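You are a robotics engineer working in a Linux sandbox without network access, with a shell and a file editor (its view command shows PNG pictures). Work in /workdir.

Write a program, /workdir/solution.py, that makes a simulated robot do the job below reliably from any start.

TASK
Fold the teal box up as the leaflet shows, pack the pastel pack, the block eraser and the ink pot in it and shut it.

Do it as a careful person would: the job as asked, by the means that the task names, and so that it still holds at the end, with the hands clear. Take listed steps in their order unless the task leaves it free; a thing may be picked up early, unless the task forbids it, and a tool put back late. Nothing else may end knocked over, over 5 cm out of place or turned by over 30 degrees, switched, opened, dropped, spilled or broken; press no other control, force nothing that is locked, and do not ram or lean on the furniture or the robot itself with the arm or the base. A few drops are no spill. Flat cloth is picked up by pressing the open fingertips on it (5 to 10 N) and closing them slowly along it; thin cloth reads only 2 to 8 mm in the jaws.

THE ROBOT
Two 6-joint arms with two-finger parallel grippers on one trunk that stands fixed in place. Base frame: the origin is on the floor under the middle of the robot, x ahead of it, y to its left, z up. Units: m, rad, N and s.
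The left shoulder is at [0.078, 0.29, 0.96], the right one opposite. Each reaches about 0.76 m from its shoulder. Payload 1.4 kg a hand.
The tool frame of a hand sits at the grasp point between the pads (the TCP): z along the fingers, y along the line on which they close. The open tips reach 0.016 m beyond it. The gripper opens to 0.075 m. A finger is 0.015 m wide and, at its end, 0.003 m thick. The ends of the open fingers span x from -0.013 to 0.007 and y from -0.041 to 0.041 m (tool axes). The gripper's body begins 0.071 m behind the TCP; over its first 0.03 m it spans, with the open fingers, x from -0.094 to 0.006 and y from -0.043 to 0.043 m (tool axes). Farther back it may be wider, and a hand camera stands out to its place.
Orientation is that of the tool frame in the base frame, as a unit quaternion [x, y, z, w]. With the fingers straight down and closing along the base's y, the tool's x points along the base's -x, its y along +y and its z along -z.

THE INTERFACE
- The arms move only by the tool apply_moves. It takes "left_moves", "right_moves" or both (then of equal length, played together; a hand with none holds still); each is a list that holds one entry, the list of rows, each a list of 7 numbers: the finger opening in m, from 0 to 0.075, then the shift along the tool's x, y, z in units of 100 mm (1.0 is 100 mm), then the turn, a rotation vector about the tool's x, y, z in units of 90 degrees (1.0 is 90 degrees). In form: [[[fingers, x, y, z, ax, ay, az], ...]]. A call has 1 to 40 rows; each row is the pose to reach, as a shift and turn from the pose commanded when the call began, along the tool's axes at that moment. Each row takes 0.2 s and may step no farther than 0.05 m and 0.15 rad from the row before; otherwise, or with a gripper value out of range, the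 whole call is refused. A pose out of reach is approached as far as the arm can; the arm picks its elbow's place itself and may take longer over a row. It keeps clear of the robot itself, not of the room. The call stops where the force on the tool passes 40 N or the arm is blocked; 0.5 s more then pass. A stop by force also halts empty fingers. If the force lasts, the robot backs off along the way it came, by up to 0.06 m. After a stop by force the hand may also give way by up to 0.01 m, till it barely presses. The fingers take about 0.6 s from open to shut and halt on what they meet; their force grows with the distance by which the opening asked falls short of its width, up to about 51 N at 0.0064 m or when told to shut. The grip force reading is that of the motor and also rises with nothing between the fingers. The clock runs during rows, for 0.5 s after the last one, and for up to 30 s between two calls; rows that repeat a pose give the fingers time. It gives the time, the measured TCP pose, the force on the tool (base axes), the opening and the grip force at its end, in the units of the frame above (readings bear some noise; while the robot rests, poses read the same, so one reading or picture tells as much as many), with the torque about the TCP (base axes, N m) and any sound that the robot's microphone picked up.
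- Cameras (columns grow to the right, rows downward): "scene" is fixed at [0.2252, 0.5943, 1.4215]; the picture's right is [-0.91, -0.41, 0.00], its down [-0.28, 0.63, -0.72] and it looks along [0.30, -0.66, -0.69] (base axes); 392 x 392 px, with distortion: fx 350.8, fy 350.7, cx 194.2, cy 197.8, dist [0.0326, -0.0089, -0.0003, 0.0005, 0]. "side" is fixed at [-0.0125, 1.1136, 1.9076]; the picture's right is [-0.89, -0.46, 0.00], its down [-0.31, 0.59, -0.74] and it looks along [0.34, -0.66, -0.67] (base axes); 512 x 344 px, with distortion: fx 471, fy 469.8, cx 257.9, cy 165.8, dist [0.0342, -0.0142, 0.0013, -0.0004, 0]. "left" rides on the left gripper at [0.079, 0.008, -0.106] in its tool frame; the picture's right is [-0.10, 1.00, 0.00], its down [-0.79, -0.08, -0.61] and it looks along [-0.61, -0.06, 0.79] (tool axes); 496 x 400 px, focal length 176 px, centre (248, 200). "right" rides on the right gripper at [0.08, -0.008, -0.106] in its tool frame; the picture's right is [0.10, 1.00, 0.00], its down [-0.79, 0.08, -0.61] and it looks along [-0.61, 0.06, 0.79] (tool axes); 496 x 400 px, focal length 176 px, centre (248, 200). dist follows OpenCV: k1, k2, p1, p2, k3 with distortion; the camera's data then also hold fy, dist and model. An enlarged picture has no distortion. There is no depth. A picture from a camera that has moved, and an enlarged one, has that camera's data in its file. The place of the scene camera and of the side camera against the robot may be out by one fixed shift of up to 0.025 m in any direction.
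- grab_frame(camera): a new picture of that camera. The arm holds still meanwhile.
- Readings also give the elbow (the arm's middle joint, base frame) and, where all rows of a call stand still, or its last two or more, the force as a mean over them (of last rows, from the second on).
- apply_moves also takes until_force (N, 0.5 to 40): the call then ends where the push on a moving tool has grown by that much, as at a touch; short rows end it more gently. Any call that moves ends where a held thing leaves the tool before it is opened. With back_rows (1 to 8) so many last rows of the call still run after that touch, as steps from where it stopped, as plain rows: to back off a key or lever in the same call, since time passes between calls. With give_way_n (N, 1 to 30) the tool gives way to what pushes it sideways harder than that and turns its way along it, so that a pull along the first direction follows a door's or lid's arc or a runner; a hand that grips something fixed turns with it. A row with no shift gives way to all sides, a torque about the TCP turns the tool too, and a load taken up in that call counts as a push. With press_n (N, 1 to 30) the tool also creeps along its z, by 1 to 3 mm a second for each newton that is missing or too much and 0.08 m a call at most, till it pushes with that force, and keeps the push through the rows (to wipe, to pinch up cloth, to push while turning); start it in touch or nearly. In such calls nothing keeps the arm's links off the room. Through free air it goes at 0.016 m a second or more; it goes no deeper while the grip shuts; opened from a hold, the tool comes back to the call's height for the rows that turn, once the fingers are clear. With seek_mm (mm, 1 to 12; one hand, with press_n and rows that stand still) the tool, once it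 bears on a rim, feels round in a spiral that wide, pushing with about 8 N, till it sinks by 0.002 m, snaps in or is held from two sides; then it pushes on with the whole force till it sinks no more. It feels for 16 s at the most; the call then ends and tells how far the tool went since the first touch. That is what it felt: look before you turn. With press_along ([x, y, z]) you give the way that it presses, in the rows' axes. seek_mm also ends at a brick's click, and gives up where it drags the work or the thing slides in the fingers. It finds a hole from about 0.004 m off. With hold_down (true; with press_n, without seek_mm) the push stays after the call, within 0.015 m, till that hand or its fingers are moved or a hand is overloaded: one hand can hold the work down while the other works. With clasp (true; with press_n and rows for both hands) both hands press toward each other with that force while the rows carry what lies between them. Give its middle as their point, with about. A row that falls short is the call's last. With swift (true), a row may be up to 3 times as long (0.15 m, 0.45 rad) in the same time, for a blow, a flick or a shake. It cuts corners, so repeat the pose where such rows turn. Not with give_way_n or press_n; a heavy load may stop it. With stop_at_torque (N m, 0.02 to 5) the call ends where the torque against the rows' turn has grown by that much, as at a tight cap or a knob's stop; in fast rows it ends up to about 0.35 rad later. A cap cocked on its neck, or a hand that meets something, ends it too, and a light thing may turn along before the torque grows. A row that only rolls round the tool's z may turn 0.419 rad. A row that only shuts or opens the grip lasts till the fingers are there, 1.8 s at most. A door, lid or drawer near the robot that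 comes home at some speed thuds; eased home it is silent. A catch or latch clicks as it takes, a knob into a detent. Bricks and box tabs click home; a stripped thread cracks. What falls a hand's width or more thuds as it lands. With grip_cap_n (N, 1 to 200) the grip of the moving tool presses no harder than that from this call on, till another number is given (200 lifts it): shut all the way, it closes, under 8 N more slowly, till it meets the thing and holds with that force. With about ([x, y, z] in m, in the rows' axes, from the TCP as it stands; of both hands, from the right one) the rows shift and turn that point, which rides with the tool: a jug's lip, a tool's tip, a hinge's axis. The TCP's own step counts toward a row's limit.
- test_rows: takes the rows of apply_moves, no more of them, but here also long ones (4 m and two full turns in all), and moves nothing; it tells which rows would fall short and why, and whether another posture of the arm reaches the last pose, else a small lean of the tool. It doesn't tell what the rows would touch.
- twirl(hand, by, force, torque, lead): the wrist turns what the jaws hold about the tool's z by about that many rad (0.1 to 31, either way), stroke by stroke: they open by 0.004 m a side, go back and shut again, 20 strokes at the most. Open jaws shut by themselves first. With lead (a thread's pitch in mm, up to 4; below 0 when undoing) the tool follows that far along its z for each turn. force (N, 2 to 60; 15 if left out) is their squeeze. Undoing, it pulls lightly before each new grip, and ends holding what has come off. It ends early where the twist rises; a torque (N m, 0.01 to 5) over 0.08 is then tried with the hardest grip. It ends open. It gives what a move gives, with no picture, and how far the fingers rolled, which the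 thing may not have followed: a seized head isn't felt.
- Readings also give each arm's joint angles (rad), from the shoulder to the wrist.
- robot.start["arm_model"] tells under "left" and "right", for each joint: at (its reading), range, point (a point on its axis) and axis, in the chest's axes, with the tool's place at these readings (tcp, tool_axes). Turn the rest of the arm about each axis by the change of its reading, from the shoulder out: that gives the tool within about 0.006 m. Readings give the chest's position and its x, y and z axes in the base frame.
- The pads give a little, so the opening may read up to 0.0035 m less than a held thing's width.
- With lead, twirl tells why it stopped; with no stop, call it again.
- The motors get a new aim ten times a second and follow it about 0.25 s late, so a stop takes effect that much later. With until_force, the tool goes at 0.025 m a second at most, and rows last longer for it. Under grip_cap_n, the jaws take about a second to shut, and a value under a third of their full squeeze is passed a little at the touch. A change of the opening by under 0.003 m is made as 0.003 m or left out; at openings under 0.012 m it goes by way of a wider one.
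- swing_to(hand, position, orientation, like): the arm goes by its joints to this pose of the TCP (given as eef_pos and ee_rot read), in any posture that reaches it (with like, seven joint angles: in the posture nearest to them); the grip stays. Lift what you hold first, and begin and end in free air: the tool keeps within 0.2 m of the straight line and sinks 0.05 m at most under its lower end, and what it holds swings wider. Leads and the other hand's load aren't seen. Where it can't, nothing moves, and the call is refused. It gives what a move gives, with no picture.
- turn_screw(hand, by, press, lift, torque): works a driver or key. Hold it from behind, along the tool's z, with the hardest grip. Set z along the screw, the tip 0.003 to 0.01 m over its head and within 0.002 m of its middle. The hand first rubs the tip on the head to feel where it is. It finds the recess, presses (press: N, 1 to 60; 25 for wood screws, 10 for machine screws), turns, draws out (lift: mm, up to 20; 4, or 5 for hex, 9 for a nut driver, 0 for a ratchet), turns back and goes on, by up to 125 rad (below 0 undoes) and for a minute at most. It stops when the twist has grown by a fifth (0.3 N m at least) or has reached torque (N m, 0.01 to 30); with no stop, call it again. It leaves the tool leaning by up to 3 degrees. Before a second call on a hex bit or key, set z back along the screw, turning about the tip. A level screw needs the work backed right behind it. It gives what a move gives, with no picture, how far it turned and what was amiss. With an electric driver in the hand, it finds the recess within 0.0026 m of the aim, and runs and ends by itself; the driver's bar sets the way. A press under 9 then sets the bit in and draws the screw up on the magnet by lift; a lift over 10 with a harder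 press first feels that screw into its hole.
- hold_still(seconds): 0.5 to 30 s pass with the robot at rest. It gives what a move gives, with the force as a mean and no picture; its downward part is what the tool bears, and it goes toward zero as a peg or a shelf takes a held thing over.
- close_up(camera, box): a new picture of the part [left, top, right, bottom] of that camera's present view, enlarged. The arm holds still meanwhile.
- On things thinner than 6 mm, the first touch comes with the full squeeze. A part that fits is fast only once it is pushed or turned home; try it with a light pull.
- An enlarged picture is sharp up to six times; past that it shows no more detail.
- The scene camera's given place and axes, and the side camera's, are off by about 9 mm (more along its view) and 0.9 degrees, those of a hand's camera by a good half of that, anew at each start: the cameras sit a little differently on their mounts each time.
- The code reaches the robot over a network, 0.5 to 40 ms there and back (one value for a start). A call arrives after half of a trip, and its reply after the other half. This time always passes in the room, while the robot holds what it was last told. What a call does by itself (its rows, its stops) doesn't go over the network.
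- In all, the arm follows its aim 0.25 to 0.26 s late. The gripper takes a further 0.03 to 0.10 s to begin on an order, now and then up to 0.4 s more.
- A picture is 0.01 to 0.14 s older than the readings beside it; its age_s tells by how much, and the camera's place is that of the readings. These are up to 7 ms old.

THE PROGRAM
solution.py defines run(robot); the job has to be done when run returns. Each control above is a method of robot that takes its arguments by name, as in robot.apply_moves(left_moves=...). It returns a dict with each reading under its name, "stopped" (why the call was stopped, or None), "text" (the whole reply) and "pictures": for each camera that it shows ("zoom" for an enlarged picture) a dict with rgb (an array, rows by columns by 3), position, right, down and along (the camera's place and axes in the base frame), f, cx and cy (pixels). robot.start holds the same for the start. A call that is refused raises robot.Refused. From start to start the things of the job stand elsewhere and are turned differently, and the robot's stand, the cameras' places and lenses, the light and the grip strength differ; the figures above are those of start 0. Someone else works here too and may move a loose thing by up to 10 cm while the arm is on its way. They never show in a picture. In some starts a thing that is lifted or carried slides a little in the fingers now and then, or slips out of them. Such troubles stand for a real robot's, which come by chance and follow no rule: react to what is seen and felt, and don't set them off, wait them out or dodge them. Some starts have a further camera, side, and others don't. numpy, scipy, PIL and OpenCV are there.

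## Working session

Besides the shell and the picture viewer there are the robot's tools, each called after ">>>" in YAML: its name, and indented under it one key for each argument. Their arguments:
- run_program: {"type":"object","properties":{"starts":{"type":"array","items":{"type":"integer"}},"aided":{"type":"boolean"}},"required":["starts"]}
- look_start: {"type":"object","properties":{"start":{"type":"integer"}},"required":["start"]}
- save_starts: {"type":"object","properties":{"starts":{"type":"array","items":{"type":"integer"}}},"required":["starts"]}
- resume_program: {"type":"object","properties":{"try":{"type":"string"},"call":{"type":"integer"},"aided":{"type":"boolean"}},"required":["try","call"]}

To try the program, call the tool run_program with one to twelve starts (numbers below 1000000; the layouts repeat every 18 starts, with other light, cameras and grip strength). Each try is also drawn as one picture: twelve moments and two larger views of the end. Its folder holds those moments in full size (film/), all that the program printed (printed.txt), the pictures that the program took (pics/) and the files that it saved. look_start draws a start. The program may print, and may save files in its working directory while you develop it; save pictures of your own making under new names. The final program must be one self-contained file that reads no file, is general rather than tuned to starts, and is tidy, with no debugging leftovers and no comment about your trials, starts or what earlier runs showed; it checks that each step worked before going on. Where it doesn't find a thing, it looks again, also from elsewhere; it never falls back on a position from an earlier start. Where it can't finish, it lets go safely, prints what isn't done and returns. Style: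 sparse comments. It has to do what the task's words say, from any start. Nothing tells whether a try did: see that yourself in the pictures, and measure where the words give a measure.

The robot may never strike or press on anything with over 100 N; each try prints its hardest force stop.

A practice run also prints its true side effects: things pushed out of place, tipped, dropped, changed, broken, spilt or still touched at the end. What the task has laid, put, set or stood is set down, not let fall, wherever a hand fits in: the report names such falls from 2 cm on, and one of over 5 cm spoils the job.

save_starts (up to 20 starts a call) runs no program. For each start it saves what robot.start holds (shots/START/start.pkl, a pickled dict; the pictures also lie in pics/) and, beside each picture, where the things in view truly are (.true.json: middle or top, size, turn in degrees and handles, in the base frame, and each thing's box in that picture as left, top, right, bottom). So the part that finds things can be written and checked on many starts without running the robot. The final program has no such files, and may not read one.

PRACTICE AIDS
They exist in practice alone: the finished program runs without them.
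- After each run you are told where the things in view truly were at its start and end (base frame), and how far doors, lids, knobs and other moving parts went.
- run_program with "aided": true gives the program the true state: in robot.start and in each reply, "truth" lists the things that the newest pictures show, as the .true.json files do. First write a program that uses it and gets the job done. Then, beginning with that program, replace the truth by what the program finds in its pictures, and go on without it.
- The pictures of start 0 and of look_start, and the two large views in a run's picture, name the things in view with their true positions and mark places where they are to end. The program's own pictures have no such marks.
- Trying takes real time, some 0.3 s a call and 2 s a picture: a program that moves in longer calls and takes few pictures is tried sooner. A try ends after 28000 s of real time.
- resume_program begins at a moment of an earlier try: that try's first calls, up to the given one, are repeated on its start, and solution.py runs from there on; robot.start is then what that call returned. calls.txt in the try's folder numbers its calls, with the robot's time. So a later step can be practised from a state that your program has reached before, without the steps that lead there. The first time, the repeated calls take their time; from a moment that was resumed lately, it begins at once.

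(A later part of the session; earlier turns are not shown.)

```bash
cd /workdir && cat src/d_cell.py
```

```text
# ---------------------------------------------------------------- the work cell

LASTING = np.radians(vec(1.5, 2.5, 2.5, 3, 3, 3))
LOCAL = np.radians(vec(0.3, 0.5, 0.6, 1, 0.8, 0.8))
MAP_CORNER, MAP_STEP, MAP_SIZE = vec(0.1, -0.45), 0.005, (160, 210)


class Cell:
    """Both arms and the box, with a running estimate of the box's place and of the arms' reading errors."""

    def __init__(self, robot):
        self.robot, self.blank = robot, Blank()
        self.angles, self.leeway, self.unsure, self.deepest = {}, {}, {}, {}
        self.clicks = self.setbacks = self.attempt = 0
        # State: box x, y, z, yaw; then each arm's lasting and local joint errors.
        self.state = np.r_[0.4, 0.1, 0.74, 0, np.zeros(24)]
        self.doubt = np.diag(np.r_[0.05, 0.05, 0.005, 0.1, LASTING, LOCAL, LASTING, LOCAL] ** 2)
        self.hands = {s: Hand(self, name.strip(), robot.start) for s, name in SIDES.items()}
        self.things = [Thing('pastel pack', (0.045, 0.075, 0.017), 'yellow', (0, -0.046)),
                       Thing('block eraser', (0.028, 0.05, 0.016), 'pink', (0.03, 0.026)),
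                       Thing('ink pot', (0.032, 0.032, 0.031), 'red', (-0.017, 0.054), cap=(0.0105, 0.0185))]

    def call(self, control, **arguments):
        try:
            reply = getattr(self.robot, control)(**arguments)
        except self.robot.Refused as refusal:
            self.halt(str(refusal))
        for hand in self.hands.values():
            if hand.name + '_eef_pos' in reply:
                hand.read(reply)
        self.clicks += ''.join(re.findall('heard:.*', reply['text'])).count('click')
        note(self, control, reply)  #D
        return reply

    def halt(self, why):
        for hand in self.hands.values():
            hand.resume()
            hand.adrift = True
        raise Trouble(why)

    def box(self, state=None):
        state = self.state if state is None else state
        return frame(turn(UP, np.degrees(state[3])), state[:3])

    def errors(self, hand):
        first = 4 if hand.side > 0 else 16
        return np.arange(first, first + 6), np.arange(first + 6, first + 12)

    def offset(self, hand):
        return self.state[np.array(self.errors(hand))].sum(0)

    def unsettle(self, distance, degrees):
        """The box may have moved by about this much."""
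        self.doubt[[0, 1, 3], [0, 1, 3]] += vec(distance, distance, np.radians(degrees)) ** 2

    def anchor(self, hand, q):
        """Swings a hand to these joint angles, which also makes the commanded pose known."""
        p, R, _ = hand.chain.forward(q)
        self.call('swing_to', hand=hand.name, position=p.tolist(),
                  orientation=Rotation.from_matrix(R).as_quat().tolist(), like=np.insert(q, 2, 0).tolist())
        hand.resume()
        hand.sent, hand.told, hand.adrift = frame(R, p), q, False

    def height(self):
        return max(self.blank.cloud(self.angles)[:, 2].max(), 0.06)

    def play(self, ways, **options):
        """Leads the hands through their stops, together."""
        before = {hand: dict(vars(hand)) for hand in ways}
        commands = {hand: [] for hand in ways}
        try:
            for stops in itertools.zip_longest(*ways.values(), fillvalue={}):
                count = max(hand.rows_for(stop) for hand, stop in zip(ways, stops))
                for hand, stop in zip(ways, stops):
                    commands[hand] += hand.expand(stop, count)
        except Trouble:
            for hand in ways:
                vars(hand).update(before[hand])
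            raise
        while any(commands.values()):
            splits = np.max([hand.strides(c) for hand, c in commands.items()], 0)
            for hand, c in commands.items():
                commands[hand] = [np.r_[(a + (b - a) * (i + 1) / n)[:6], b[6]]
                                  for a, b, n in zip([np.r_[hand.told, 0]] + c, c, splits) for i in range(n)]
            moves = {hand.name + '_moves': hand.rows(c[:40]) for hand, c in commands.items()}
            reply, options = self.call('apply_moves', **moves, **options), {}
            slip = re.search(r'stopped in row (\d+).*held thing left', reply['text'])
            commands = {hand: c[int(slip[1]) - 1 if slip else 40:] for hand, c in commands.items()}
            if slip:
                # Card that plays between loose fingers stops the call, and both arms then lose their lead.
                count = max(map(len, commands.values()))
                for hand in self.hands.values():
                    hand.sent, hand.told, hand.adrift = hand.tool, hand.q, True
                    commands.setdefault(hand, [hand.command(hand.gap, hand.bias, hand.push)] * count)
            elif reply['stopped'] or 'out of reach' in reply['text']:
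                self.halt('a move was cut short')

    def picture(self, camera):
        return View(self.call('grab_frame', camera=camera)['pictures'][camera])

    def camera(self, hand, x=None):
        """From the box's frame to the hand camera's; x holds a box place and joint errors."""
        x = np.r_[self.state[:4], self.offset(hand)] if x is None else x
        p, R, _ = hand.chain.forward(hand.q + x[4:10])
        return np.linalg.inv(frame(R, p) @ hand.mount) @ self.box(x)

    def calibrate(self, hand):
        """Shifts the camera's mount so that the open fingertips lie where they show, against several backgrounds."""
        tips, views = np.array([[0.006, s * 0.0396, TIP] for s in SIDES]), []
        for x, y in (0.3, 0.16), (0.36, 0.1), (0.3, 0.05), (0.38, 0.03), (0.33, 0):
            self.anchor(hand, hand.overhead(x, hand.side * y))
            views.append(self.picture(hand.name))
        self.anchor(hand, hand.parked())

        def shown(shift):
            return views[0].pixel(apply(np.linalg.inv(hand.mount), tips - shift)).ravel()

        def sighted(guess):
            found = (view.fingertip(guess) for view in views)
            return np.median([tip for tip in found if tip is not None] or [guess], 0)

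        goal, shift = np.ravel([sighted(guess) for guess in shown(ZERO).reshape(2, 2)]), ZERO
        log('tips', *(' '.join('-' if t is None else '%.1f,%.1f' % tuple(t - g) for t in (v.fingertip(g) for v in views)) + ' |' for g in shown(ZERO).reshape(2, 2)))  #D
        for _ in range(3):
            J = np.array([shown(shift + d) - shown(shift) for d in np.eye(3) * 1e-4]).T / 1e-4
            shift = shift + np.linalg.lstsq(J, goal - shown(shift), rcond=None)[0]
        hand.mount = frame(np.eye(3), shift) @ hand.mount

    def match(self, hand, view, x, doubt, angles, free, reaches, hidden=()):
        """Fits box place, joint errors (x) and the free hinges (name: doubt) to the edges in a view."""
        start = np.r_[self.state[:4], self.offset(hand), [angles.get(k, 0) for k in free]]
        x, skip = np.r_[x, start[10:]], self.blank.branch(hidden)
        prior = np.diag(np.r_[np.zeros(10), [d ** -2.0 for d in free.values()]])
        prior[:10, :10] = np.linalg.inv(doubt)
        probes = np.diag(np.r_[np.full(10, 1e-5), np.full(len(free), 1e-2)])

        def model(x):
            return self.camera(hand, x), {**angles, **dict(zip(free, x[10:]))}

        def misses(x):
            T, folds = model(x)
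            P = np.einsum('nij,nj->ni', (T @ self.blank.stack(folds))[owner, :3], local)
            return ((view.pixel(P) - goal) * way).sum(1)

        for reach in reaches:
            owner, local, P, across = self.blank.outline(*model(x), view.focal)
            at, way, off, usable, found = view.edges(P, across, reach)
            usable, found = usable & ~skip[owner], found & ~skip[owner]
            owner, local, way = owner[found], np.c_[local[found], np.ones(found.sum())], way[found]
            goal, blur = at[found] + off[found, None] * way, max(0.7, reach / 4)
            for _ in range(3):
                miss = misses(x)
                J = np.array([(misses(x + d) - miss) / d.sum() for d in probes]).T
                weight = 0.3 / (blur * (1 + (miss / blur) ** 2)) ** 2
                information = J.T @ (J * weight[:, None]) + prior
                x = x - np.linalg.solve(information, J.T @ (weight * miss) + prior @ (x - start))
        hits = int((abs(misses(x)) < 1.5).sum())
        return dict(x=x[:10], angles=model(x)[1], doubt=np.linalg.inv(information), free=list(free), hits=hits,
                    share=hits / max(usable.sum(), 1))

    def agreement(self, hand, view, x, angles):
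        _, _, P, across = self.blank.outline(self.camera(hand, x), angles, view.focal)
        _, _, off, usable, found = view.edges(P, across, 3)
        return (found * np.exp(-(off / 2) ** 2) - 0.35 * usable).sum()

    def fit(self, hand, view, wide=False):
        """The best reading of a view, with the unsure hinges anywhere between their bounds."""
        lasting, local = self.errors(hand)
        posture = np.r_[hand.q * [1, 1, 1, 1, 1, 0.5], hand.push / 15]
        kept = np.exp(-0.02 - norm(posture - hand.looked_from) / 0.8)
        self.state[local] *= kept
        self.doubt[local] *= kept
        self.doubt[:, local] *= kept
        self.doubt[local, local] += (1 - kept ** 2) * LOCAL ** 2
        hand.looked_from = posture
        pick = np.eye(28)[np.r_[0:4, lasting]] + np.r_[np.zeros((4, 28)), np.eye(28)[local]]
        doubt, ranges = pick @ self.doubt @ pick.T, self.unsure
        angles = {**self.angles, **{k: np.clip(self.angles.get(k, 0), *r) for k, r in ranges.items()}}
        folded = {k: d for k, d in self.leeway.items() if k not in ranges}
        best = self.match(hand, view, pick @ self.state, doubt, angles, folded, (12, 8, 5, 3), ranges)
        step, yaws = (0.025, (0, 0.12, -0.12, 0.25, -0.25)) if wide else (0.01, (0,))
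        for yaw, way in itertools.product(yaws, (ZERO, U, -U, V, -V)):
            if best['share'] > 0.85 and best['hits'] > 100:
                break
            x = pick @ self.state + np.r_[step * way, yaw, np.zeros(6)]
            other = self.match(hand, view, x, doubt, angles, folded, (24, 14, 8, 5, 3), ranges)
            best = max(best, other, key=lambda f: f['hits'])
        pairs = [(self.blank.parent[k], k) for k in ranges if self.blank.parent[k] in ranges and len(ranges) < 4]
        for names in pairs + [(k,) for k in ranges] * min(len(ranges), 2):
            scans = (np.linspace(*ranges[k], int(np.ptp(ranges[k]) / (1 + 2 * len(names))) + 2) for k in names)
            best['angles'] = max(({**best['angles'], **dict(zip(names, a))} for a in itertools.product(*scans)), key=lambda a: (
                self.agreement(hand, view, best['x'], a) - 0.04 * sum(abs(a[k] - angles[k]) for k in names)))
        if ranges:
            best = self.match(hand, view, best['x'], doubt, best['angles'],
                              {**folded, **dict.fromkeys(ranges, 8)}, (5, 3, 3))
        return dict(best, pick=pick, before=doubt)

    def accept(self, fit):
        pick, before = fit['pick'], fit['before']
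        gain = self.doubt @ pick.T @ np.linalg.inv(before)
        self.state = self.state + gain @ (fit['x'] - pick @ self.state)
        self.doubt = self.doubt - gain @ (before - fit['doubt'][:10, :10]) @ gain.T
        self.doubt = (self.doubt + self.doubt.T) / 2
        self.angles, self.unsure = fit['angles'], {}
        self.leeway.update(zip(fit['free'], np.hypot(np.diag(fit['doubt'])[10:] ** 0.5, 1.5).clip(2, 8)))

    def expect(self, name, angle, low, high):
        """A hinge is about to move; the next look reads it anew."""
        self.angles[name], self.unsure[name] = angle, (low, high)

    def look(self, hand):
        view = self.picture(hand.name)
        seen(self, hand, view)  #D
        fit = self.fit(hand, view)
        if fit['share'] < 0.7:
            doubt = self.doubt.copy()
            self.unsettle(0.03, 10)
            moved = self.fit(hand, view, wide=True)
            fit, self.doubt = (moved, self.doubt) if moved['hits'] > 1.15 * fit['hits'] else (fit, doubt)
        report(self, hand, view, fit)  #D
        if fit['hits'] < 40 or fit['share'] < 0.52:
            raise Trouble('the box is not seen where it should be')
        self.accept(fit)
        return view

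    def peek(self, hand, held=None):
        """A look that counts only if it shows the box well; some hinges may be held at other angles meanwhile."""
        view, before = self.picture(hand.name), (self.angles, self.unsure)
        if held:
            self.angles, self.unsure = {**self.angles, **held}, {}
        seen(self, hand, view)  #D
        fit = self.fit(hand, view)
        report(self, hand, view, fit)  #D
        if fit['hits'] > 60 and fit['share'] > 0.66:
            self.accept(fit)
        if held:
            self.angles, self.unsure = before
        return view

    def search(self, hand, view):
        """Seeks the box all over the table."""
        T = self.camera(hand) @ np.linalg.inv(self.box())
        votes = np.pad(np.where(view.teal > 0.3, 1, -1) * ~view.blocked, 1)
        places = lattice(np.arange(0.2, 0.65, 0.015), np.arange(-0.2, 0.4, 0.015), [self.state[2]])
        points, guesses = self.blank.surface(self.angles), []
        for yaw in range(-180, 180, 6):
            at = view.pixel(apply(T, places)[:, None] + points @ (T[:3, :3] @ turn(UP, yaw)).T)
            col, row = np.clip(at + 1.5, 0, np.array(votes.shape[::-1]) - 1).astype(int).T
            score = votes[row, col].sum(0)
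            guesses.append((score.max(), *places[score.argmax(), :2], yaw))
        best, fits, before = max(guesses), [], self.state[:4].copy()
        reverse = max(g for g in guesses if abs(wrap(g[3] - best[3])) > 120)
        self.unsettle(0.05, 8)
        for x, y, yaw in (*before[:2], np.degrees(before[3])), best[1:], reverse[1:]:
            self.state[[0, 1, 3]] = x, y, np.radians(yaw)
            fits.append((self.fit(hand, view), self.state[:4].copy()))
        # The folded tray looks much the same from either end.
        odds = 0.15 * (self.angles.get('front', 0) > 60)
        fit, place = max(fits, key=lambda f: f[0]['hits'] * (1 + odds * np.cos(f[1][3] - before[3])))
        good = fit['hits'] > 90 and fit['share'] > 0.65
        self.state[:4] = place if good else before
        if good:
            self.accept(fit)
        report(self, hand, view, fit)  #D
        return good

    def spot(self, hand, view, thing, least=0.45):
        """Whether a view shows the thing; its pose is noted then, in the box's frame once it lies within."""
        match, pose = thing.seek(view, self.camera(hand) @ np.linalg.inv(self.box()), self.state[2])
        spotted(self, hand, view, thing, match, pose)  #D
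        if match < least or match < least + 0.25 and self.clearance(pose[None, :3, 3])[0] < 0:
            return False
        held = np.linalg.inv(self.box()) @ pose
        thing.packed = (abs(apply(held, thing.corners)) < (0.066, 0.104, 1)).all()
        thing.pose, thing.stowed = held if thing.packed else pose, thing.packed and thing.fits(held, 0.005)
        return True

    def lies(self, thing):
        """Its pose in the box's frame."""
        return thing.pose if thing.packed else np.linalg.inv(self.box()) @ thing.pose

    def chart(self, views):
        """Maps the table's front edge and each place's distance from the big things round the flat blank."""
        places = lattice(*map(range, MAP_SIZE), [0]) * MAP_STEP + np.r_[MAP_CORNER, self.state[2]]
        places, wood = apply(np.linalg.inv(self.box()), places).reshape(*MAP_SIZE, 3), 0
        for hand, view in views.items():
            at = view.pixel(apply(self.camera(hand), places)).astype('f4')
            wood = wood | cv2.remap(view.colour['wood'].astype('u1'), at, None, cv2.INTER_NEAREST)
        wood = cv2.morphologyEx(wood, cv2.MORPH_OPEN, np.ones((3, 3)))
        card = np.any([inside(places[..., :2], polygon) for polygon in self.blank.polygon.values()], 0)
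        free = wood | cv2.dilate(card.astype('u1'), np.ones((5, 5)))
        lane = abs(np.arange(MAP_SIZE[1]) * MAP_STEP + MAP_CORNER[1] - 0.11) < 0.25
        starts = wood.argmax(0)[lane & wood.any(0) & (wood.argmax(0) == free.argmax(0))]
        row = int(np.mean(np.percentile(starts, (15, 70)))) if len(starts) else 30
        free[:row + 5] = 1
        taken = cv2.morphologyEx(1 - free, cv2.MORPH_OPEN, np.ones((13, 13)))
        self.distance = np.subtract(*(cv2.distanceTransform(a, cv2.DIST_L2, 5) for a in (1 - taken, taken))) * MAP_STEP
        # The table's front face passes for a strip of its top.
        self.edge = MAP_CORNER[0] + row * MAP_STEP + 0.01

    def clearance(self, points):
        return map_coordinates(self.distance, ((points[..., :2] - MAP_CORNER) / MAP_STEP).T, order=1).T

    def room(self, points, tall=0, but=None):
        """How far each of these base places is from other things; from the big ones by tall less."""
        room = self.clearance(points) - tall
        for thing in self.things:
            if thing.pose is not None and not thing.packed and thing is not but:
                beyond = abs(apply(np.linalg.inv(thing.pose), points)) - thing.size / 2
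                room = np.minimum(room, beyond[..., :2].max(-1))
        return room
```

```bash
cd /workdir && sed -n 1,330p src/e_job.py
```

```text
# ---------------------------------------------------------------- the job

ROLL = ['front', 'top', 'inner']
LOCKED = ROLL + [side + part for side in SIDES.values() for part in ('side', 'front ear')]
# The lid's fold at which its flap hangs clear above the front wall.
AJAR = 64
# The middle of the crease, the panel's width, and how far to bend it so that it stays about upright.
PANELS = dict(side=(0, 0.1015, 0.0435, 131), wing=(0.162, 0.097, 0.0345, 155))


def first(plans):
    for plan in plans:
        return plan
    raise Trouble('no hand reaches')


def outward(step, low, high):
    return sorted(range(low, high + 1, step), key=abs)


def reared(degrees):
    """Tips the flat blank about its front edge."""
    R, edge = turn(V, -degrees), -0.157 * U
    return frame(R, edge - R @ edge)


class Hinge:
    """Places round a crease, by angle from the flat panel and radius."""

    def __init__(self, pivot, axis, out):
        self.pivot, self.axis, self.out = pivot, axis, out

    def radial(self, angle):
        return turn(self.axis, angle) @ self.out

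    def at(self, angle, radius):
        return self.pivot + radius * self.radial(angle)

    def polar(self, p):
        arm = p - self.pivot
        return wrap(bearing(arm @ self.out, arm @ self.radial(90)) - 90) + 90, norm(np.cross(arm, self.axis))


class Job(Cell):

    def begin(self):
        """Finds the fingertips, the blank and what lies round it; looks from other places if need be."""
        self.anchor(self.hands[-1], self.hands[-1].parked())
        for hand in self.hands.values():
            self.calibrate(hand)
        for x, y in (0.3, 0.15), (0.35, 0.17), (0.3, 0.24), (0.4, 0.14):
            for hand in self.hands.values():
                self.anchor(hand, hand.overhead(x, hand.side * y))
            views = {hand: self.picture(hand.name) for hand in self.hands.values()}
            if any(self.search(hand, view) for hand, view in views.items()):
                break
        else:
            raise Trouble('the blank was not found')
        fit = self.fit(self.hands[-1], views[self.hands[-1]])
        if fit['share'] > 0.5:
            self.accept(fit)
        self.chart(views)
        for hand, thing in itertools.product(views, self.things):
            self.spot(hand, views[hand], thing)
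        for hand in views:
            self.anchor(hand, hand.parked())

    def let_go(self):
        """Sets down what a hand holds and takes both hands away."""
        hands = sorted(self.hands.values(), key=lambda hand: norm(hand.push))
        for hand in hands:
            with suppress(Trouble):
                if hand.adrift:
                    self.anchor(hand, hand.q)
                elif norm(hand.at - hand.goal[0]) > 0.015:
                    hand.go(dict(EASE, q=hand.q))
        for hand in hands:
            if hand.grip is not None and hand.opening > 0.024:
                with suppress(Trouble):
                    hand.go(*hand.toward(hand.goal[0] * [1, 1, 0] + 0.004 * UP, 0.006), until_force=12)
            if norm(hand.aim - hand.parked()) > 0.3:
                self.withdraw(hand, hand.opening + 0.01, 0.03)
                hand.park()

    def survey(self):
        """Finds the box anew from high above."""
        self.let_go()
        for name in self.leeway.keys() - self.unsure.keys():
            self.expect(name, self.angle(name), max(0, self.angle(name) - 25), self.angle(name) + 10)
        for s, x, y in (1, 0.3, 0.15), (-1, 0.32, -0.05), (1, 0.4, 0.2):
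            hand = self.hands[s]
            hand.go(dict(q=hand.overhead(x, y), gap=0.075))
            found = self.search(hand, self.picture(hand.name))
            hand.park()
            if found:
                return
        raise Trouble('the box was not found')

    def achieve(self, what, done, step, tries=10):
        """Repeats a step until the box shows that it worked."""
        self.setbacks, lost = 0, False
        for self.attempt in range(tries + 1):
            try:
                if lost:
                    self.survey()
                lost = False
                if done():
                    return
                if self.attempt < tries:
                    step()
            except (Trouble, np.linalg.LinAlgError) as trouble:
                print(f'Setback while trying to {what}: {trouble}.')
                say('!! %s: %s' % (what, trouble))  #D
                self.setbacks, lost = self.setbacks + 1, True
        raise Trouble('could not ' + what)

    def angle(self, name):
        return self.angles.get(name, 0)

    @property
    def ahead(self):
        """1 where the lid points away from the robot, else -1."""
        return 1 if np.cos(self.state[3]) > 0 else -1

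    @property
    def middle(self):
        """Where along a side to work: at its middle, unless that is too near the robot."""
        return self.ahead * np.clip(0.31 - self.state[0], 0, 0.035)

    def facing(self, pitch=0, yaw=0):
        """Fingers down and square to the box, then rolled by yaw and tipped away from the robot by pitch."""
        return turn(V, -pitch * self.ahead) @ turn(UP, yaw + 90 * (1 - self.ahead)) @ DOWN

    def hold(self, hand, spot, away, push, yaw=0, pitches=outward(5, -15, 45)):
        """Presses the box down at a spot with shut fingertips, leaning out of the other hand's way."""
        if norm(hand.push - push) < 1 and norm(hand.at - spot) < 0.015:
            return
        self.hands[-hand.side].park()
        hand.finger = 0
        options = (turn(np.cross(UP, away), 22) @ self.facing(pitch, yaw) for pitch in pitches)
        R = first(R for R in options if hand.reaches([(spot + 0.025 * UP, R), (spot, R)], margin=0.2))
        hand.go(*hand.route(spot + 0.025 * UP, R, 0))
        hand.settle(0.003)
        self.look(hand)
        hand.go(dict(p=spot, R=R, pace=0.012), dict(push=push * UP), dict(push=push))
        say('hold', hand)  #D
        if norm(hand.at - spot) > 0.02:
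            raise Trouble('the box gave way under the hand')

    def pry(self, hand, hinge, thrust):
        """Bears on a flat panel's edge and lifts it by friction, a few degrees at a time."""
        (angle, edge), force = hinge.polar(hand.at), 3
        to = angle
        for _ in range(12):
            to, before, e = max(to, angle + 11), angle, hinge.radial(angle + 3)
            hand.go(dict(p=hinge.at(to, edge), push=force * np.cross(hinge.axis, e) - thrust * e, rows=3))
            angle, radius = hinge.polar(hand.at)
            D.trace.append('%.0f/%.0f/%.0f' % (angle, (radius - edge) * 1e3, D.ang.get(D.name, 0)))  #D
            if abs(radius - edge) > 0.005 or angle > 42:
                return
            force += 1.2 * (angle < before + 4)

    def sweep(self, hand, hinge, radius, course, force):
        """Leads a fingertip round a hinge through these angles, against a panel's face."""
        for to in course:
            for _ in range(4):
                bias, start = hand.catch_up(), hinge.polar(hand.goal[0])[0]
                hand.go(*(dict(p=hinge.at(a, radius), bias=bias, push=force * np.cross(hinge.axis, hinge.radial(a)))
                          for a in np.linspace(start, to, int(abs(to - start) / 4) + 2)[1:]))
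                if hinge.polar(hand.at)[0] > to - (2 if to == course[-1] else 7):
                    break

    def fold_up(self, s, part):
        """Lifts a flat side or wing by its edge; once it stands off the table, gets under it and bends it well over."""
        name, out = SIDES[s] + part, s * V
        worker, holder = self.hands[s * self.ahead], self.hands[-s * self.ahead]
        (u, v, width, last), now = PANELS[part], self.angle(name)
        u = u or self.middle
        hinge, radius = Hinge(vec(u, s * v, HALF), s * U, out), width - 0.0105
        thrust = 11.5 if now >= 7 else 15.5 + self.attempt % 4
        if part == 'wing' and name in self.deepest and now > 60:
            last = min(self.deepest[name] + 3 + max(0, 90 - now), last + 13)
        self.hold(holder, vec(u, -s * 0.045, 2 * HALF), -out, (thrust - 6.5) * out - 21 * UP)
        worker.finger = worker.side
        places = [hinge.at(*place) for place in ((0, 0.06), (45, 0.085), (150, 0.035), (90, 0.06))]
        options = (turn(hinge.axis, -10 if now < 7 else -20) @ self.facing(pitch, worker.side * np.clip(pitch, -5, 5))
                   for pitch in outward(3, -15, 48))
        R = first(R for R in options if worker.reaches([(p, R) for p in places], 0.04, 0.2))
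        log('lift', name, 'pitch %.0f' % np.degrees(np.arcsin(R[0, 2])))  #D
        if now < 7:
            edge = hinge.at(0, width) - HALF * UP
            worker.go(*worker.route(edge + 0.01 * out + 0.02 * UP, R, 0.04, worker.side))
            worker.settle()
            self.look(worker)
            self.expect(name, 12, 0, 110)
            worker.go(dict(p=edge + 0.008 * out, R=R, pace=0.01), dict(push=-5 * UP, rows=2),
                      dict(p=edge - 0.004 * out, pace=0.004), dict(push=-5 * UP - thrust * out, rows=3),
                      dict(push=-thrust * out))
            say('edge', worker); D.name, D.trace = name, []  #D
            self.pry(worker, hinge, thrust)
            log('pry', *D.trace)  #D
            worker.go(dict(push=ZERO), dict(EASE, p=edge + 0.007 * out + 0.055 * UP, pace=0.01))
        else:
            start = max(0, now - 35)
            self.expect(name, 0.6 * last, 0, 115)
            worker.go(*worker.route(hinge.at(0, width + 0.016) + 0.04 * UP, R, 0.04, worker.side),
                      dict(p=hinge.at(start, width + 0.013), push=-2 * UP * (start == 0), pace=0.015),
                      dict(p=hinge.at(start, radius + 0.003), pace=0.006), dict(push=-2.5 * out))
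            self.sweep(worker, hinge, radius, [a for a in (35, 75, 110, last - 6, last) if a > start + 15], 2.5)
            say('over', worker)  #D
            self.deepest[name] = last
            self.call('hold_still', seconds=12)
            worker.go(EASE, dict(p=hinge.at(70, 0.06), pace=0.01))
        self.look(holder)
        if now >= 7 and abs(self.angle(name) - 0.6 * last) > 7:
            self.expect(name, 0.6 * last, 0, 115)
            self.look(worker)

    def grasp(self, name, spot, along, flip, tilt, angles):
        """The pose of fingertips that reach along a panel to a spot on it, one on each face."""
        T = self.blank.frames({**self.angles, **angles})[name]
        y, z = flip * T[:3, 2], T[:3, :3] @ along
        return apply(T, spot), np.c_[np.cross(y, z), y, z] @ turn(V, tilt)

    def straddle(self, hand, pose, gap, depth=0.035):
        """Brings the open fingers over a panel's edge. pose() gives their place from the newest estimate."""
        hand.go(*hand.route(*backed(pose(), depth), gap))
        hand.settle()
        self.look(hand)
        hand.go(*trail([backed(pose(), depth), pose()], pace=0.012))
        hand.settle()

    def withdraw(self, hand, gap=0.025, depth=0.04):
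        hand.go(*hand.release(gap), *hand.toward(backed(hand.goal, depth)[0], 0.015), grip_cap_n=200)

    def carry(self, hand, s, u, places, angles=None):
        """Takes the box by a side and slides it through places: x, y, yaw, and how far it rears up on its front edge."""
        name = SIDES[s] + 'side'

        def pose(flip, tilt):
            return self.grasp(name, vec(u, s * 0.127, 0), -s * V, flip, tilt, angles or {})

        def course(p, R):
            for x, y, yaw, rear in places:
                T = np.linalg.inv(self.box()) @ self.box(vec(x, y, self.state[2] + 0.002, np.radians(yaw))) @ reared(rear)
                yield apply(T, p), T[:3, :3] @ R

        self.hands[-hand.side].park()
        hand.finger = 0
        way = first((flip, tilt) for tilt in outward(6, -36, 30) for flip in SIDES if hand.reaches(
            [backed(pose(flip, tilt)), pose(flip, tilt), *course(*pose(flip, tilt))], margin=0.11))
        self.straddle(hand, lambda: pose(*way), 0.04)
        hand.go(dict(gap=0.003, grip=0, rows=5))
        if hand.opening < 0.001:
            raise Trouble(f'the {name} was missed')
        p, R, _ = hand.place(hand.q, 0)
        hand.go(*trail(course(p, R), pace=0.015))
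        hand.settle()
        say('carried', hand)  #D
        T = self.box() @ frame(*hand.place(hand.q, 0)[1::-1]) @ np.linalg.inv(frame(R, p))
        self.state[[0, 1, 3]] = *T[:2, 3], np.radians(bearing(*T[:2, 0]))
        self.unsettle(0.005, 2)
        if name in self.leeway:
            self.expect(name, self.angle(name), 55, 100)
        self.withdraw(hand)
        self.look(hand)

    def finger_room(self, s, part):
        u, v, width, _ = PANELS[part]
        return lattice(u + self.ahead * vec(-0.01, 0.015, 0.04), [s * (v + width + 0.022)], [0])

    def choose_place(self, x, y, yaw, front, wanted=None, rear=0):
        """A place near this one where the box and the wanted points have room, and how much worse its present one is.
        The table has to bear the box from front on."""
        cloud = apply(reared(rear), self.blank.cloud(self.angles)[::5])
        cloud = cloud[cloud[:, 2] < 0.06]

        def cost(place):
            T = frame(turn(UP, place[2]), vec(*place[:2], 0))
            lack = max(0, 0.012 - self.room(apply(T, cloud)).min()) + max(0, self.edge - place[0] - front)
            lack += 0 if wanted is None else max(0, 0.012 - self.room(apply(T, wanted), 0.025).min())
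            return abs(place - vec(x, y, yaw)) @ vec(1, 0.3, 0.0025) + 4 * (place[1] - y) ** 2 + 3 * lack

        best = min(lattice(x + np.arange(-5, 10) / 100, np.arange(2, 20) / 100, yaw + vec(0, -6, 6)), key=cost)
        return best, cost(vec(*self.state[:2], yaw + wrap(np.degrees(self.state[3]) - yaw))) - cost(best)

    def berth(self, x, y, front, wanted=None, yaw=None):
        """Slides the box by a side to where the next step goes well."""
        x, yaw = x + (0, 0.008, -0.01)[self.setbacks % 3], yaw or 87 * (1 - self.ahead)
        for _ in range(2):
            place, gain = self.choose_place(x, y, yaw, front, wanted)
            if gain < (0.012 if self.setbacks else 0.02):
                return
            log('berth', mm(place[:2]), place[2], 'gain %.3f' % gain)  #D
            s = self.ahead if self.angle(SIDES[self.ahead] + 'side') > 60 else -self.ahead
            self.carry(self.hands[s * self.ahead], s, self.middle, [(*place, 0)])

    def turn_round(self):
        """Rears the box up on its front edge and swings the lid away from the robot, over the things to be packed."""
        self.berth(0.41, 0.11, -0.03, yaw=207)
        start, last = np.degrees(self.state[3]) % 360, self.choose_place(0.34, 0.11, 360, -0.03)[0]
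        swing = [(*self.choose_place(np.interp(yaw, (225, 265, 320), (0.405, 0.36, last[0])), 0.11, yaw, -0.03, rear=13)[0], 13)
                 for yaw in range(345, int(start) + 10, -15)]
        log('swing', *(mm(p[:2]) + '/%d' % p[2] for p in swing[::-1]), mm(last[:2]))  #D
        places = [(*self.state[:2], start, 5), *swing[::-1], (*last, 11), (*last, 0)]
        self.carry(self.hands[1], 1, 0.04, places, {'left side': 97})

    def fold_ear(self, s, e):
        """One stroke: takes an ear loosely between the fingers and rolls it in."""
        side, name = SIDES[s] + 'side', SIDES[s] + ('front ear' if e < 0 else 'back ear')
        worker, now = self.hands[s * self.ahead], self.angle(name)
        self.hold(self.hands[-s * self.ahead], vec(-0.01, -s * 0.045, 2 * HALF), -s * V, -20 * UP)
        worker.finger = 0

        def pose(angle, slope, flip, tilt):
            depth = 0.126 - 0.004 * (angle - now) / 150
            spot = vec(e * (0.09 if flip * s * e < 0 else 0.097), s * depth, 0)
            return self.grasp(name, spot, -s * V, flip, tilt, {side: slope, name: angle})

        def start(course, way):
            return pose(now, self.angles[side], *way[1:])[0], pose(course[0], *way)[1]

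        def plans():
            for last, tilt in itertools.product((150, 125, 100, 75, 55), (0, -12, 12, -24, 24)):
                for lead, flip in itertools.product((0, 20, 40), SIDES):
                    course, way = np.linspace(now + lead, last, 7), (80, flip, tilt)
                    poses = [backed(start(course, way)), start(course, way)] + [pose(a, *way) for a in course]
                    if last >= min(now * 1.8 + 15, 150) and worker.reaches(poses, margin=0.14):
                        yield course, way
```

```bash
cd /workdir && sed -n 330,620p src/e_job.py
```

```text
        course, way = first(plans())
        log('plan', name, ints(course[[0, -1]]), way)  #D
        self.straddle(worker, lambda: start(course, way), 0.036)
        self.expect(name, 0.57 * course[-1], 0, 120)
        self.expect(side, 79, 60, 95)
        self.unsettle(0.003, 2)
        worker.go(*trail([pose(course[0], *way)], gap=0.0045, rows=5), *trail((pose(a, *way) for a in course[1:]), pace=0.008))
        say('rolled', worker)  #D
        self.call('hold_still', seconds=8 if course[-1] > 140 else 1)
        back = np.linspace(course[-1], max(course[0], self.angles[name]), 4)[1:]
        worker.go(*trail((pose(a, *way) for a in back), pace=0.01))
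        self.withdraw(worker, 0.02)
        self.look(worker)

    def rock(self):
        """Breaks the front crease: tips the box by a side so that the table bends it."""
        hinge = -0.064 * U

        def pose(s, tilt, angle=0, slide=0):
            p, R = self.grasp(SIDES[s] + 'side', vec(-0.012, s * 0.121, 0), -s * V, -s, tilt, {})
            tip = turn(V, -angle)
            return hinge + tip @ (p - hinge) + (slide * U + 0.003 * UP) * angle / 60, tip @ R

        def plans():
            for last, s, slide, tilt in itertools.product((62, 54, 46), (-1, 1), (0.03, 0.06, 0.09, 0.12), (8, 0)):
                hand, course = self.hands[s], np.linspace(0, last, 6)
                hand.finger = 0
                if hand.reaches([backed(pose(s, tilt))] + [pose(s, tilt, a, slide) for a in course], margin=0.14):
                    yield hand, (s, tilt), course, slide

        self.let_go()
        hand, way, course, slide = first(plans())
        log('plan rock', way, course[-1], slide)  #D
        self.straddle(hand, lambda: pose(*way), 0.03)
        hand.go(dict(gap=0.003, grip=0, rows=3))
        stops = trail((pose(*way, a, slide) for a in course), pace=0.01)
        self.expect('front', 0.45 * course[-1], 0, 60)
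        self.unsettle(0.005, 2)
        hand.go(*stops[1:])
        say('rocked', hand)  #D
        self.call('hold_still', seconds=5)
        hand.go(*stops[-2::-1])
        self.withdraw(hand)
        self.look(hand)

    def clamp(self):
        """Holds the box by its right side, which then stands upright as a stop for the front wall."""
        hand, push = self.hands[-1], 2.5 * V - 15 * UP

        def pose(tilt):
            return self.grasp('right side', vec(0.012, -0.121, 0), V, 1, tilt, {'right side': 90})

        if norm(hand.push - push) > 1:
            self.hands[1].park()
            hand.finger = 0
            tilt = first(t for t in (0, -10, -20) if hand.reaches([backed(pose(t)), pose(t)], margin=0.14))
            self.straddle(hand, lambda: pose(tilt), 0.045)
            hand.go(dict(gap=0.003, grip=0, rows=4), dict(push=push))
            self.angles['right side'], self.leeway['right side'] = 90, 6
            self.unsettle(0.003, 1)
            say('clamp', hand)  #D
            if norm(hand.at - hand.goal[0]) > 0.012 or hand.opening < 0.001:
                raise Trouble('the side was missed')

    def shove(self, hand, points, force, slack=0.004, **more):
        """Leads the working point along a path against a force, and leans harder while it trails."""
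        path = np.array([hand.goal[0], *points])
        ways = np.diff(path, axis=0) / (norm(np.diff(path, axis=0))[:, None] + 1e-9)
        bias = hand.catch_up(gain=0.5)
        hand.go(*(dict(p=p, push=force * way, bias=bias, pace=0.008, **more) for p, way in zip(points, ways)))
        for _ in range(3):
            say('  shove', hand) if D.verbose else 0  #D
            if (path[-1] - hand.at) @ ways[-1] < slack:
                return True
            if norm(path[-1] - hand.at) > 0.022:
                raise Trouble('the hand is held back')
            hand.go(dict(bias=hand.catch_up(), push=hand.push + ways[-1]))
        return (path[-1] - hand.at) @ ways[-1] < 2 * slack

    def rim(self, **angles):
        """Where a finger bears on the inner wall's outer face."""
        return apply(self.blank.frames({**self.angles, **angles})['inner'], vec(-0.146, 0.06, -HALF))

    def front_axes(self, lean):
        return turn(V, lean) @ turn(U, -16) @ self.facing(0, -90)

    def push_front(self, finger, gap):
        """Gets one finger of the left hand before the slanting front wall and pushes it upright."""
        hand, blade = self.hands[1], 0.004 * (finger > 0)
        self.clamp()
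        out, hand.finger = turn(V, max(0, sum(map(self.angle, ROLL)) - 90)) @ -U, finger
        R = first(R for R in map(self.front_axes, range(0, 37, 4)) if hand.reaches([(self.rim() + 0.018 * out, R)], gap))
        log('plan front', '%.0f' % np.degrees(np.arcsin(R[0, 2])))  #D
        hand.go(*hand.route(self.rim() + 0.018 * out + 0.03 * UP, R, gap, finger))
        hand.settle()
        self.look(hand)
        path = [self.rim(front=a) + blade * out for a in np.linspace(self.angle('front'), 90, 6)]
        self.expect('front', 50, 0, 95)
        hand.go(dict(p=path[0] + 0.016 * out, R=R, pace=0.012), dict(p=path[0] + 0.006 * out, pace=0.006))
        self.shove(hand, path[1:3], 2.5)
        self.shove(hand, path[3:], 2.5, R=self.front_axes(0))

    def raise_front(self):
        hand = self.hands[1]
        self.push_front(-1, 0.06)
        self.call('hold_still', seconds=4)
        hand.go(dict(EASE, p=self.rim(front=55), pace=0.01), dict(p=self.rim(front=55) + 0.03 * UP, pace=0.01))
        self.look(hand)

    def gather_front(self):
        """Rights a front wall that has sprung back half rolled, with the near finger; the far one ends above the roll."""
        def face(angle, off=0):
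            return apply(self.blank.frames({'front': angle})['front'], vec(-0.09, 0.06, -HALF - off))

        hand, R = self.hands[1], self.front_axes(-28)
        self.clamp()
        hand.go(*hand.route(face(self.angle('front'), 0.035) + 0.04 * UP, R, 0.075, -1))
        hand.settle()
        self.look(hand)
        now = self.angle('front')
        self.expect('front', 50, 0, 95)
        hand.go(dict(p=face(now, 0.022) + 0.01 * UP, R=R, pace=0.012), dict(p=face(now, 0.006), pace=0.006))
        self.shove(hand, [face(angle) for angle in np.linspace(now, 88, 4)[1:]], 3.5)
        hand.go(dict(gap=0.04, rows=5))
        say('gathered', hand)  #D
        hand.finger = 1

    def roll_front(self):
        """Rolls the inner wall over the ears with the far finger and pinches it shut, low down so that it slides."""
        hand = self.hands[1]
        if self.angle('top') + self.angle('inner') > 80:
            self.gather_front()
            stages = [(90, 22, 7, 0.04)]
        else:
            self.push_front(1, 0)
            stages = [(15, 10, 6, 0), (45, 8, 5, 0.04), (80, 8, 4, 0.065), (90, 22, 8, 0.06)]
            stages = [stage for stage in stages if sum(stage[:2]) > self.angle('top') + self.angle('inner')]
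        self.expect('top', 50, 0, 60)
        self.expect('inner', 55, 0, 68)
        for top, inner, force, gap in stages + [(90, 45, 7, 0.036)]:
            self.shove(hand, [self.rim(front=90, top=top, inner=inner) - 0.003 * U], force, gap=gap)
            say('roll %d %d' % (top, inner), hand) if D.verbose else 0  #D
        if hand.at[2] > 0.034:
            raise Trouble('the inner wall does not go down')
        hand.go(dict(EASE, p=vec(-0.041, 0.06, 0.012), R=self.front_axes(0), gap=0.028, pace=0.004, push=-2 * UP))
        for _ in range(3):
            say('low', hand)  #D
            hand.go(dict(EASE, p=vec(-0.047, 0.06, 0.007), gap=0.02, grip=None, pace=0.004),
                    dict(p=vec(-0.056, 0.06, 0.008), gap=0.0094, grip=0, rows=4), dict(rows=4))
            say('pinch', hand)  #D
            if hand.opening < 0.0115:
                break
        self.lock_front(hand, self.hands[-1])

    def lock_front(self, hand, other):
        """One hand keeps the fold shut, the other presses its tabs into the floor."""
        clicks = self.clicks
        hand.go(dict(push=-3 * UP, rows=4), grip_cap_n=8)
        self.withdraw(other, 0.02, 0.045)
        for u in -0.061, -0.065, -0.057, -0.071:
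            spot = vec(u, -0.07, 0.048)
            over = dict(p=spot + 0.02 * UP, R=turn(U, 18) @ self.facing(), gap=0, pace=0.02)
            other.go(over)
            self.peek(other, dict(dict.fromkeys(LOCKED, 89), top=72, inner=108))
            other.go(over)
            other.settle(0.002)
            other.go(dict(p=spot, pace=0.005))
            for force in 6, 20:
                if other.at[2] > 0.035:
                    other.go(dict(push=-force * UP), dict(rows=2))
            say('press', other, hand)  #D
            if other.at[2] > 0.032:
                hand.go(dict(gap=0.014, grip=None, rows=4), dict(gap=0.0094, grip=0, rows=5), grip_cap_n=200)
                say('again', other, hand)  #D
            other.go(EASE, dict(p=spot + 0.025 * UP))
            if self.clicks >= clicks + 2:
                break
        hand.finger = 0
        other.park()
        self.unsettle(0.004, 2)
        self.withdraw(hand, 0.07, 0.09)
        if self.clicks > clicks:
            self.locked()
        self.expect('front', self.angle('front'), 35, 93)
        self.look(hand)
        if self.angle('front') > 83:
            self.locked()

    def locked(self):
        for name in LOCKED:
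            self.angles[name] = 89.3
            self.leeway.pop(name, None)
            self.unsure.pop(name, None)

    def fold_front(self):
        if self.angle('front') < 20:
            self.berth(0.38, 0.11, -0.145)
            self.rock()
            return
        if self.hands[-1].grip is None:
            self.berth(0.385, 0.11, -0.075)
        if sum(map(self.angle, ROLL)) < 42:
            self.raise_front()
        else:
            self.roll_front()

    def pin_down(self):
        self.hold(self.hands[-1], vec(-0.012, -0.058, 2 * HALF), -V, -20 * UP, 90, (17, 25, 10))

    def raise_back(self):
        """Lifts the lid by its left wing, held so lightly that it turns between the fingers."""
        hand, course = self.hands[1], np.linspace(self.angle('back'), 94, 8)

        def pose(angle, pitch):
            T = self.blank.frames({**self.angles, 'back': angle, 'left wing': 90})['left wing']
            return apply(T, vec(0.165, 0.113, 0)), self.facing(pitch)

        def poses(start, end):
            return [pose(*step) for step in zip(course, np.linspace(start, end, 8))]

        self.pin_down()
        hand.finger = 0
        way = first(way for way in itertools.product((5, 15, 25), (56, 50, 44, 38, 32))
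                    if hand.reaches([backed(poses(*way)[0])] + poses(*way), margin=0.14))
        log('plan back', way)  #D
        self.straddle(hand, lambda: poses(*way)[0], 0.036)
        hand.go(dict(gap=0.003, grip=0, rows=6), grip_cap_n=10)
        self.expect('back', 45, 0, 65)
        self.expect('left wing', 92, 75, 110)
        self.unsettle(0.005, 2)
        stops = trail(poses(*way), pace=0.012)
        hand.go(*(dict(stop, push=2 * turn(V, -angle) @ UP) for stop, angle in zip(stops[1:], course[1:])))
        say('raised', hand)  #D
        self.call('hold_still', seconds=12)
        hand.go(*(dict(stop, push=ZERO) for stop, angle in zip(stops[::-1], course[::-1]) if angle > 50))
        self.withdraw(hand, 0.036)
        self.look(hand)

    def fold_flap(self):
        """Takes the flap between the fingers and rolls it in while the lid sinks and the box slides back."""
        hand, now, last = self.hands[1], self.angle('flap'), 120

        def pose(tilt, back, lid, flap, slide=0):
            depth = 0.233 + 0.006 * np.clip((flap - 90) / 60, 0, 1)
            p, R = self.grasp('flap', vec(depth, 0.015, 0), -U, -1, tilt, dict(back=back, lid=lid, flap=flap))
            return p + slide * U, R

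        def start(tilt, lead):
            back, lid = self.angle('back'), self.angle('lid')
            return pose(tilt, back, lid, self.angle('flap'))[0], pose(tilt, back, lid, now + lead)[1]

        def course(lead, slide):
            return np.linspace((self.angle('back'), self.angle('lid'), now + lead, 0), (12, 0, last, slide), 8)

        def plans():
            for margin, lead, tilt in itertools.product((0.25, 0.12), range(0, 56, 4), (-12, -25)):
                poses = [backed(start(tilt, lead)), start(tilt, lead)]
                if hand.reaches(poses, margin=margin):
                    for slide in 0, 0.03, 0.06:
                        if hand.reaches(poses + [pose(tilt, *a) for a in course(lead, slide)], margin=0.12):
                            yield tilt, lead, slide

        self.hands[-1].park()
        hand.finger = 0
        tilt, lead, slide = first(plans())
        log('plan flap', tilt, lead, last, slide)  #D
        self.straddle(hand, lambda: start(tilt, lead), 0.065)
        poses = [pose(tilt, *a) for a in course(lead, slide)]
        self.expect('back', 30, 0, 70)
        self.expect('lid', 8, 0, 40)
        self.expect('flap', 0.52 * last, 0, 110)
        say('straddled', hand)  #D
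        hand.go(dict(gap=0.004, rows=8, push=-2 * UP))
        say('forked', hand)  #D
        for part in poses[:3], poses[3:6], poses[6:]:
            hand.go(*trail(part, pace=0.01))
            say('rolled', hand)  #D
        self.call('hold_still', seconds=12)
        hand.go(*trail((pose(tilt, *a, slide) for a in np.linspace((12, 0, last), (30, 0, 0.52 * last), 4)), pace=0.012))
        self.withdraw(hand, 0.03, 0.06)
        self.state[:3] = apply(self.box(), slide * U)
        self.unsettle(0.015, 3)
        self.look(hand)

    def glance(self, hand, thing):
        """Looks for a thing, and at the box and the other things too where they show."""
        view = self.peek(hand)
        thing.forget()
        for other in self.things:
            self.spot(hand, view, other, 0.42 if other is thing else 0.72)
```

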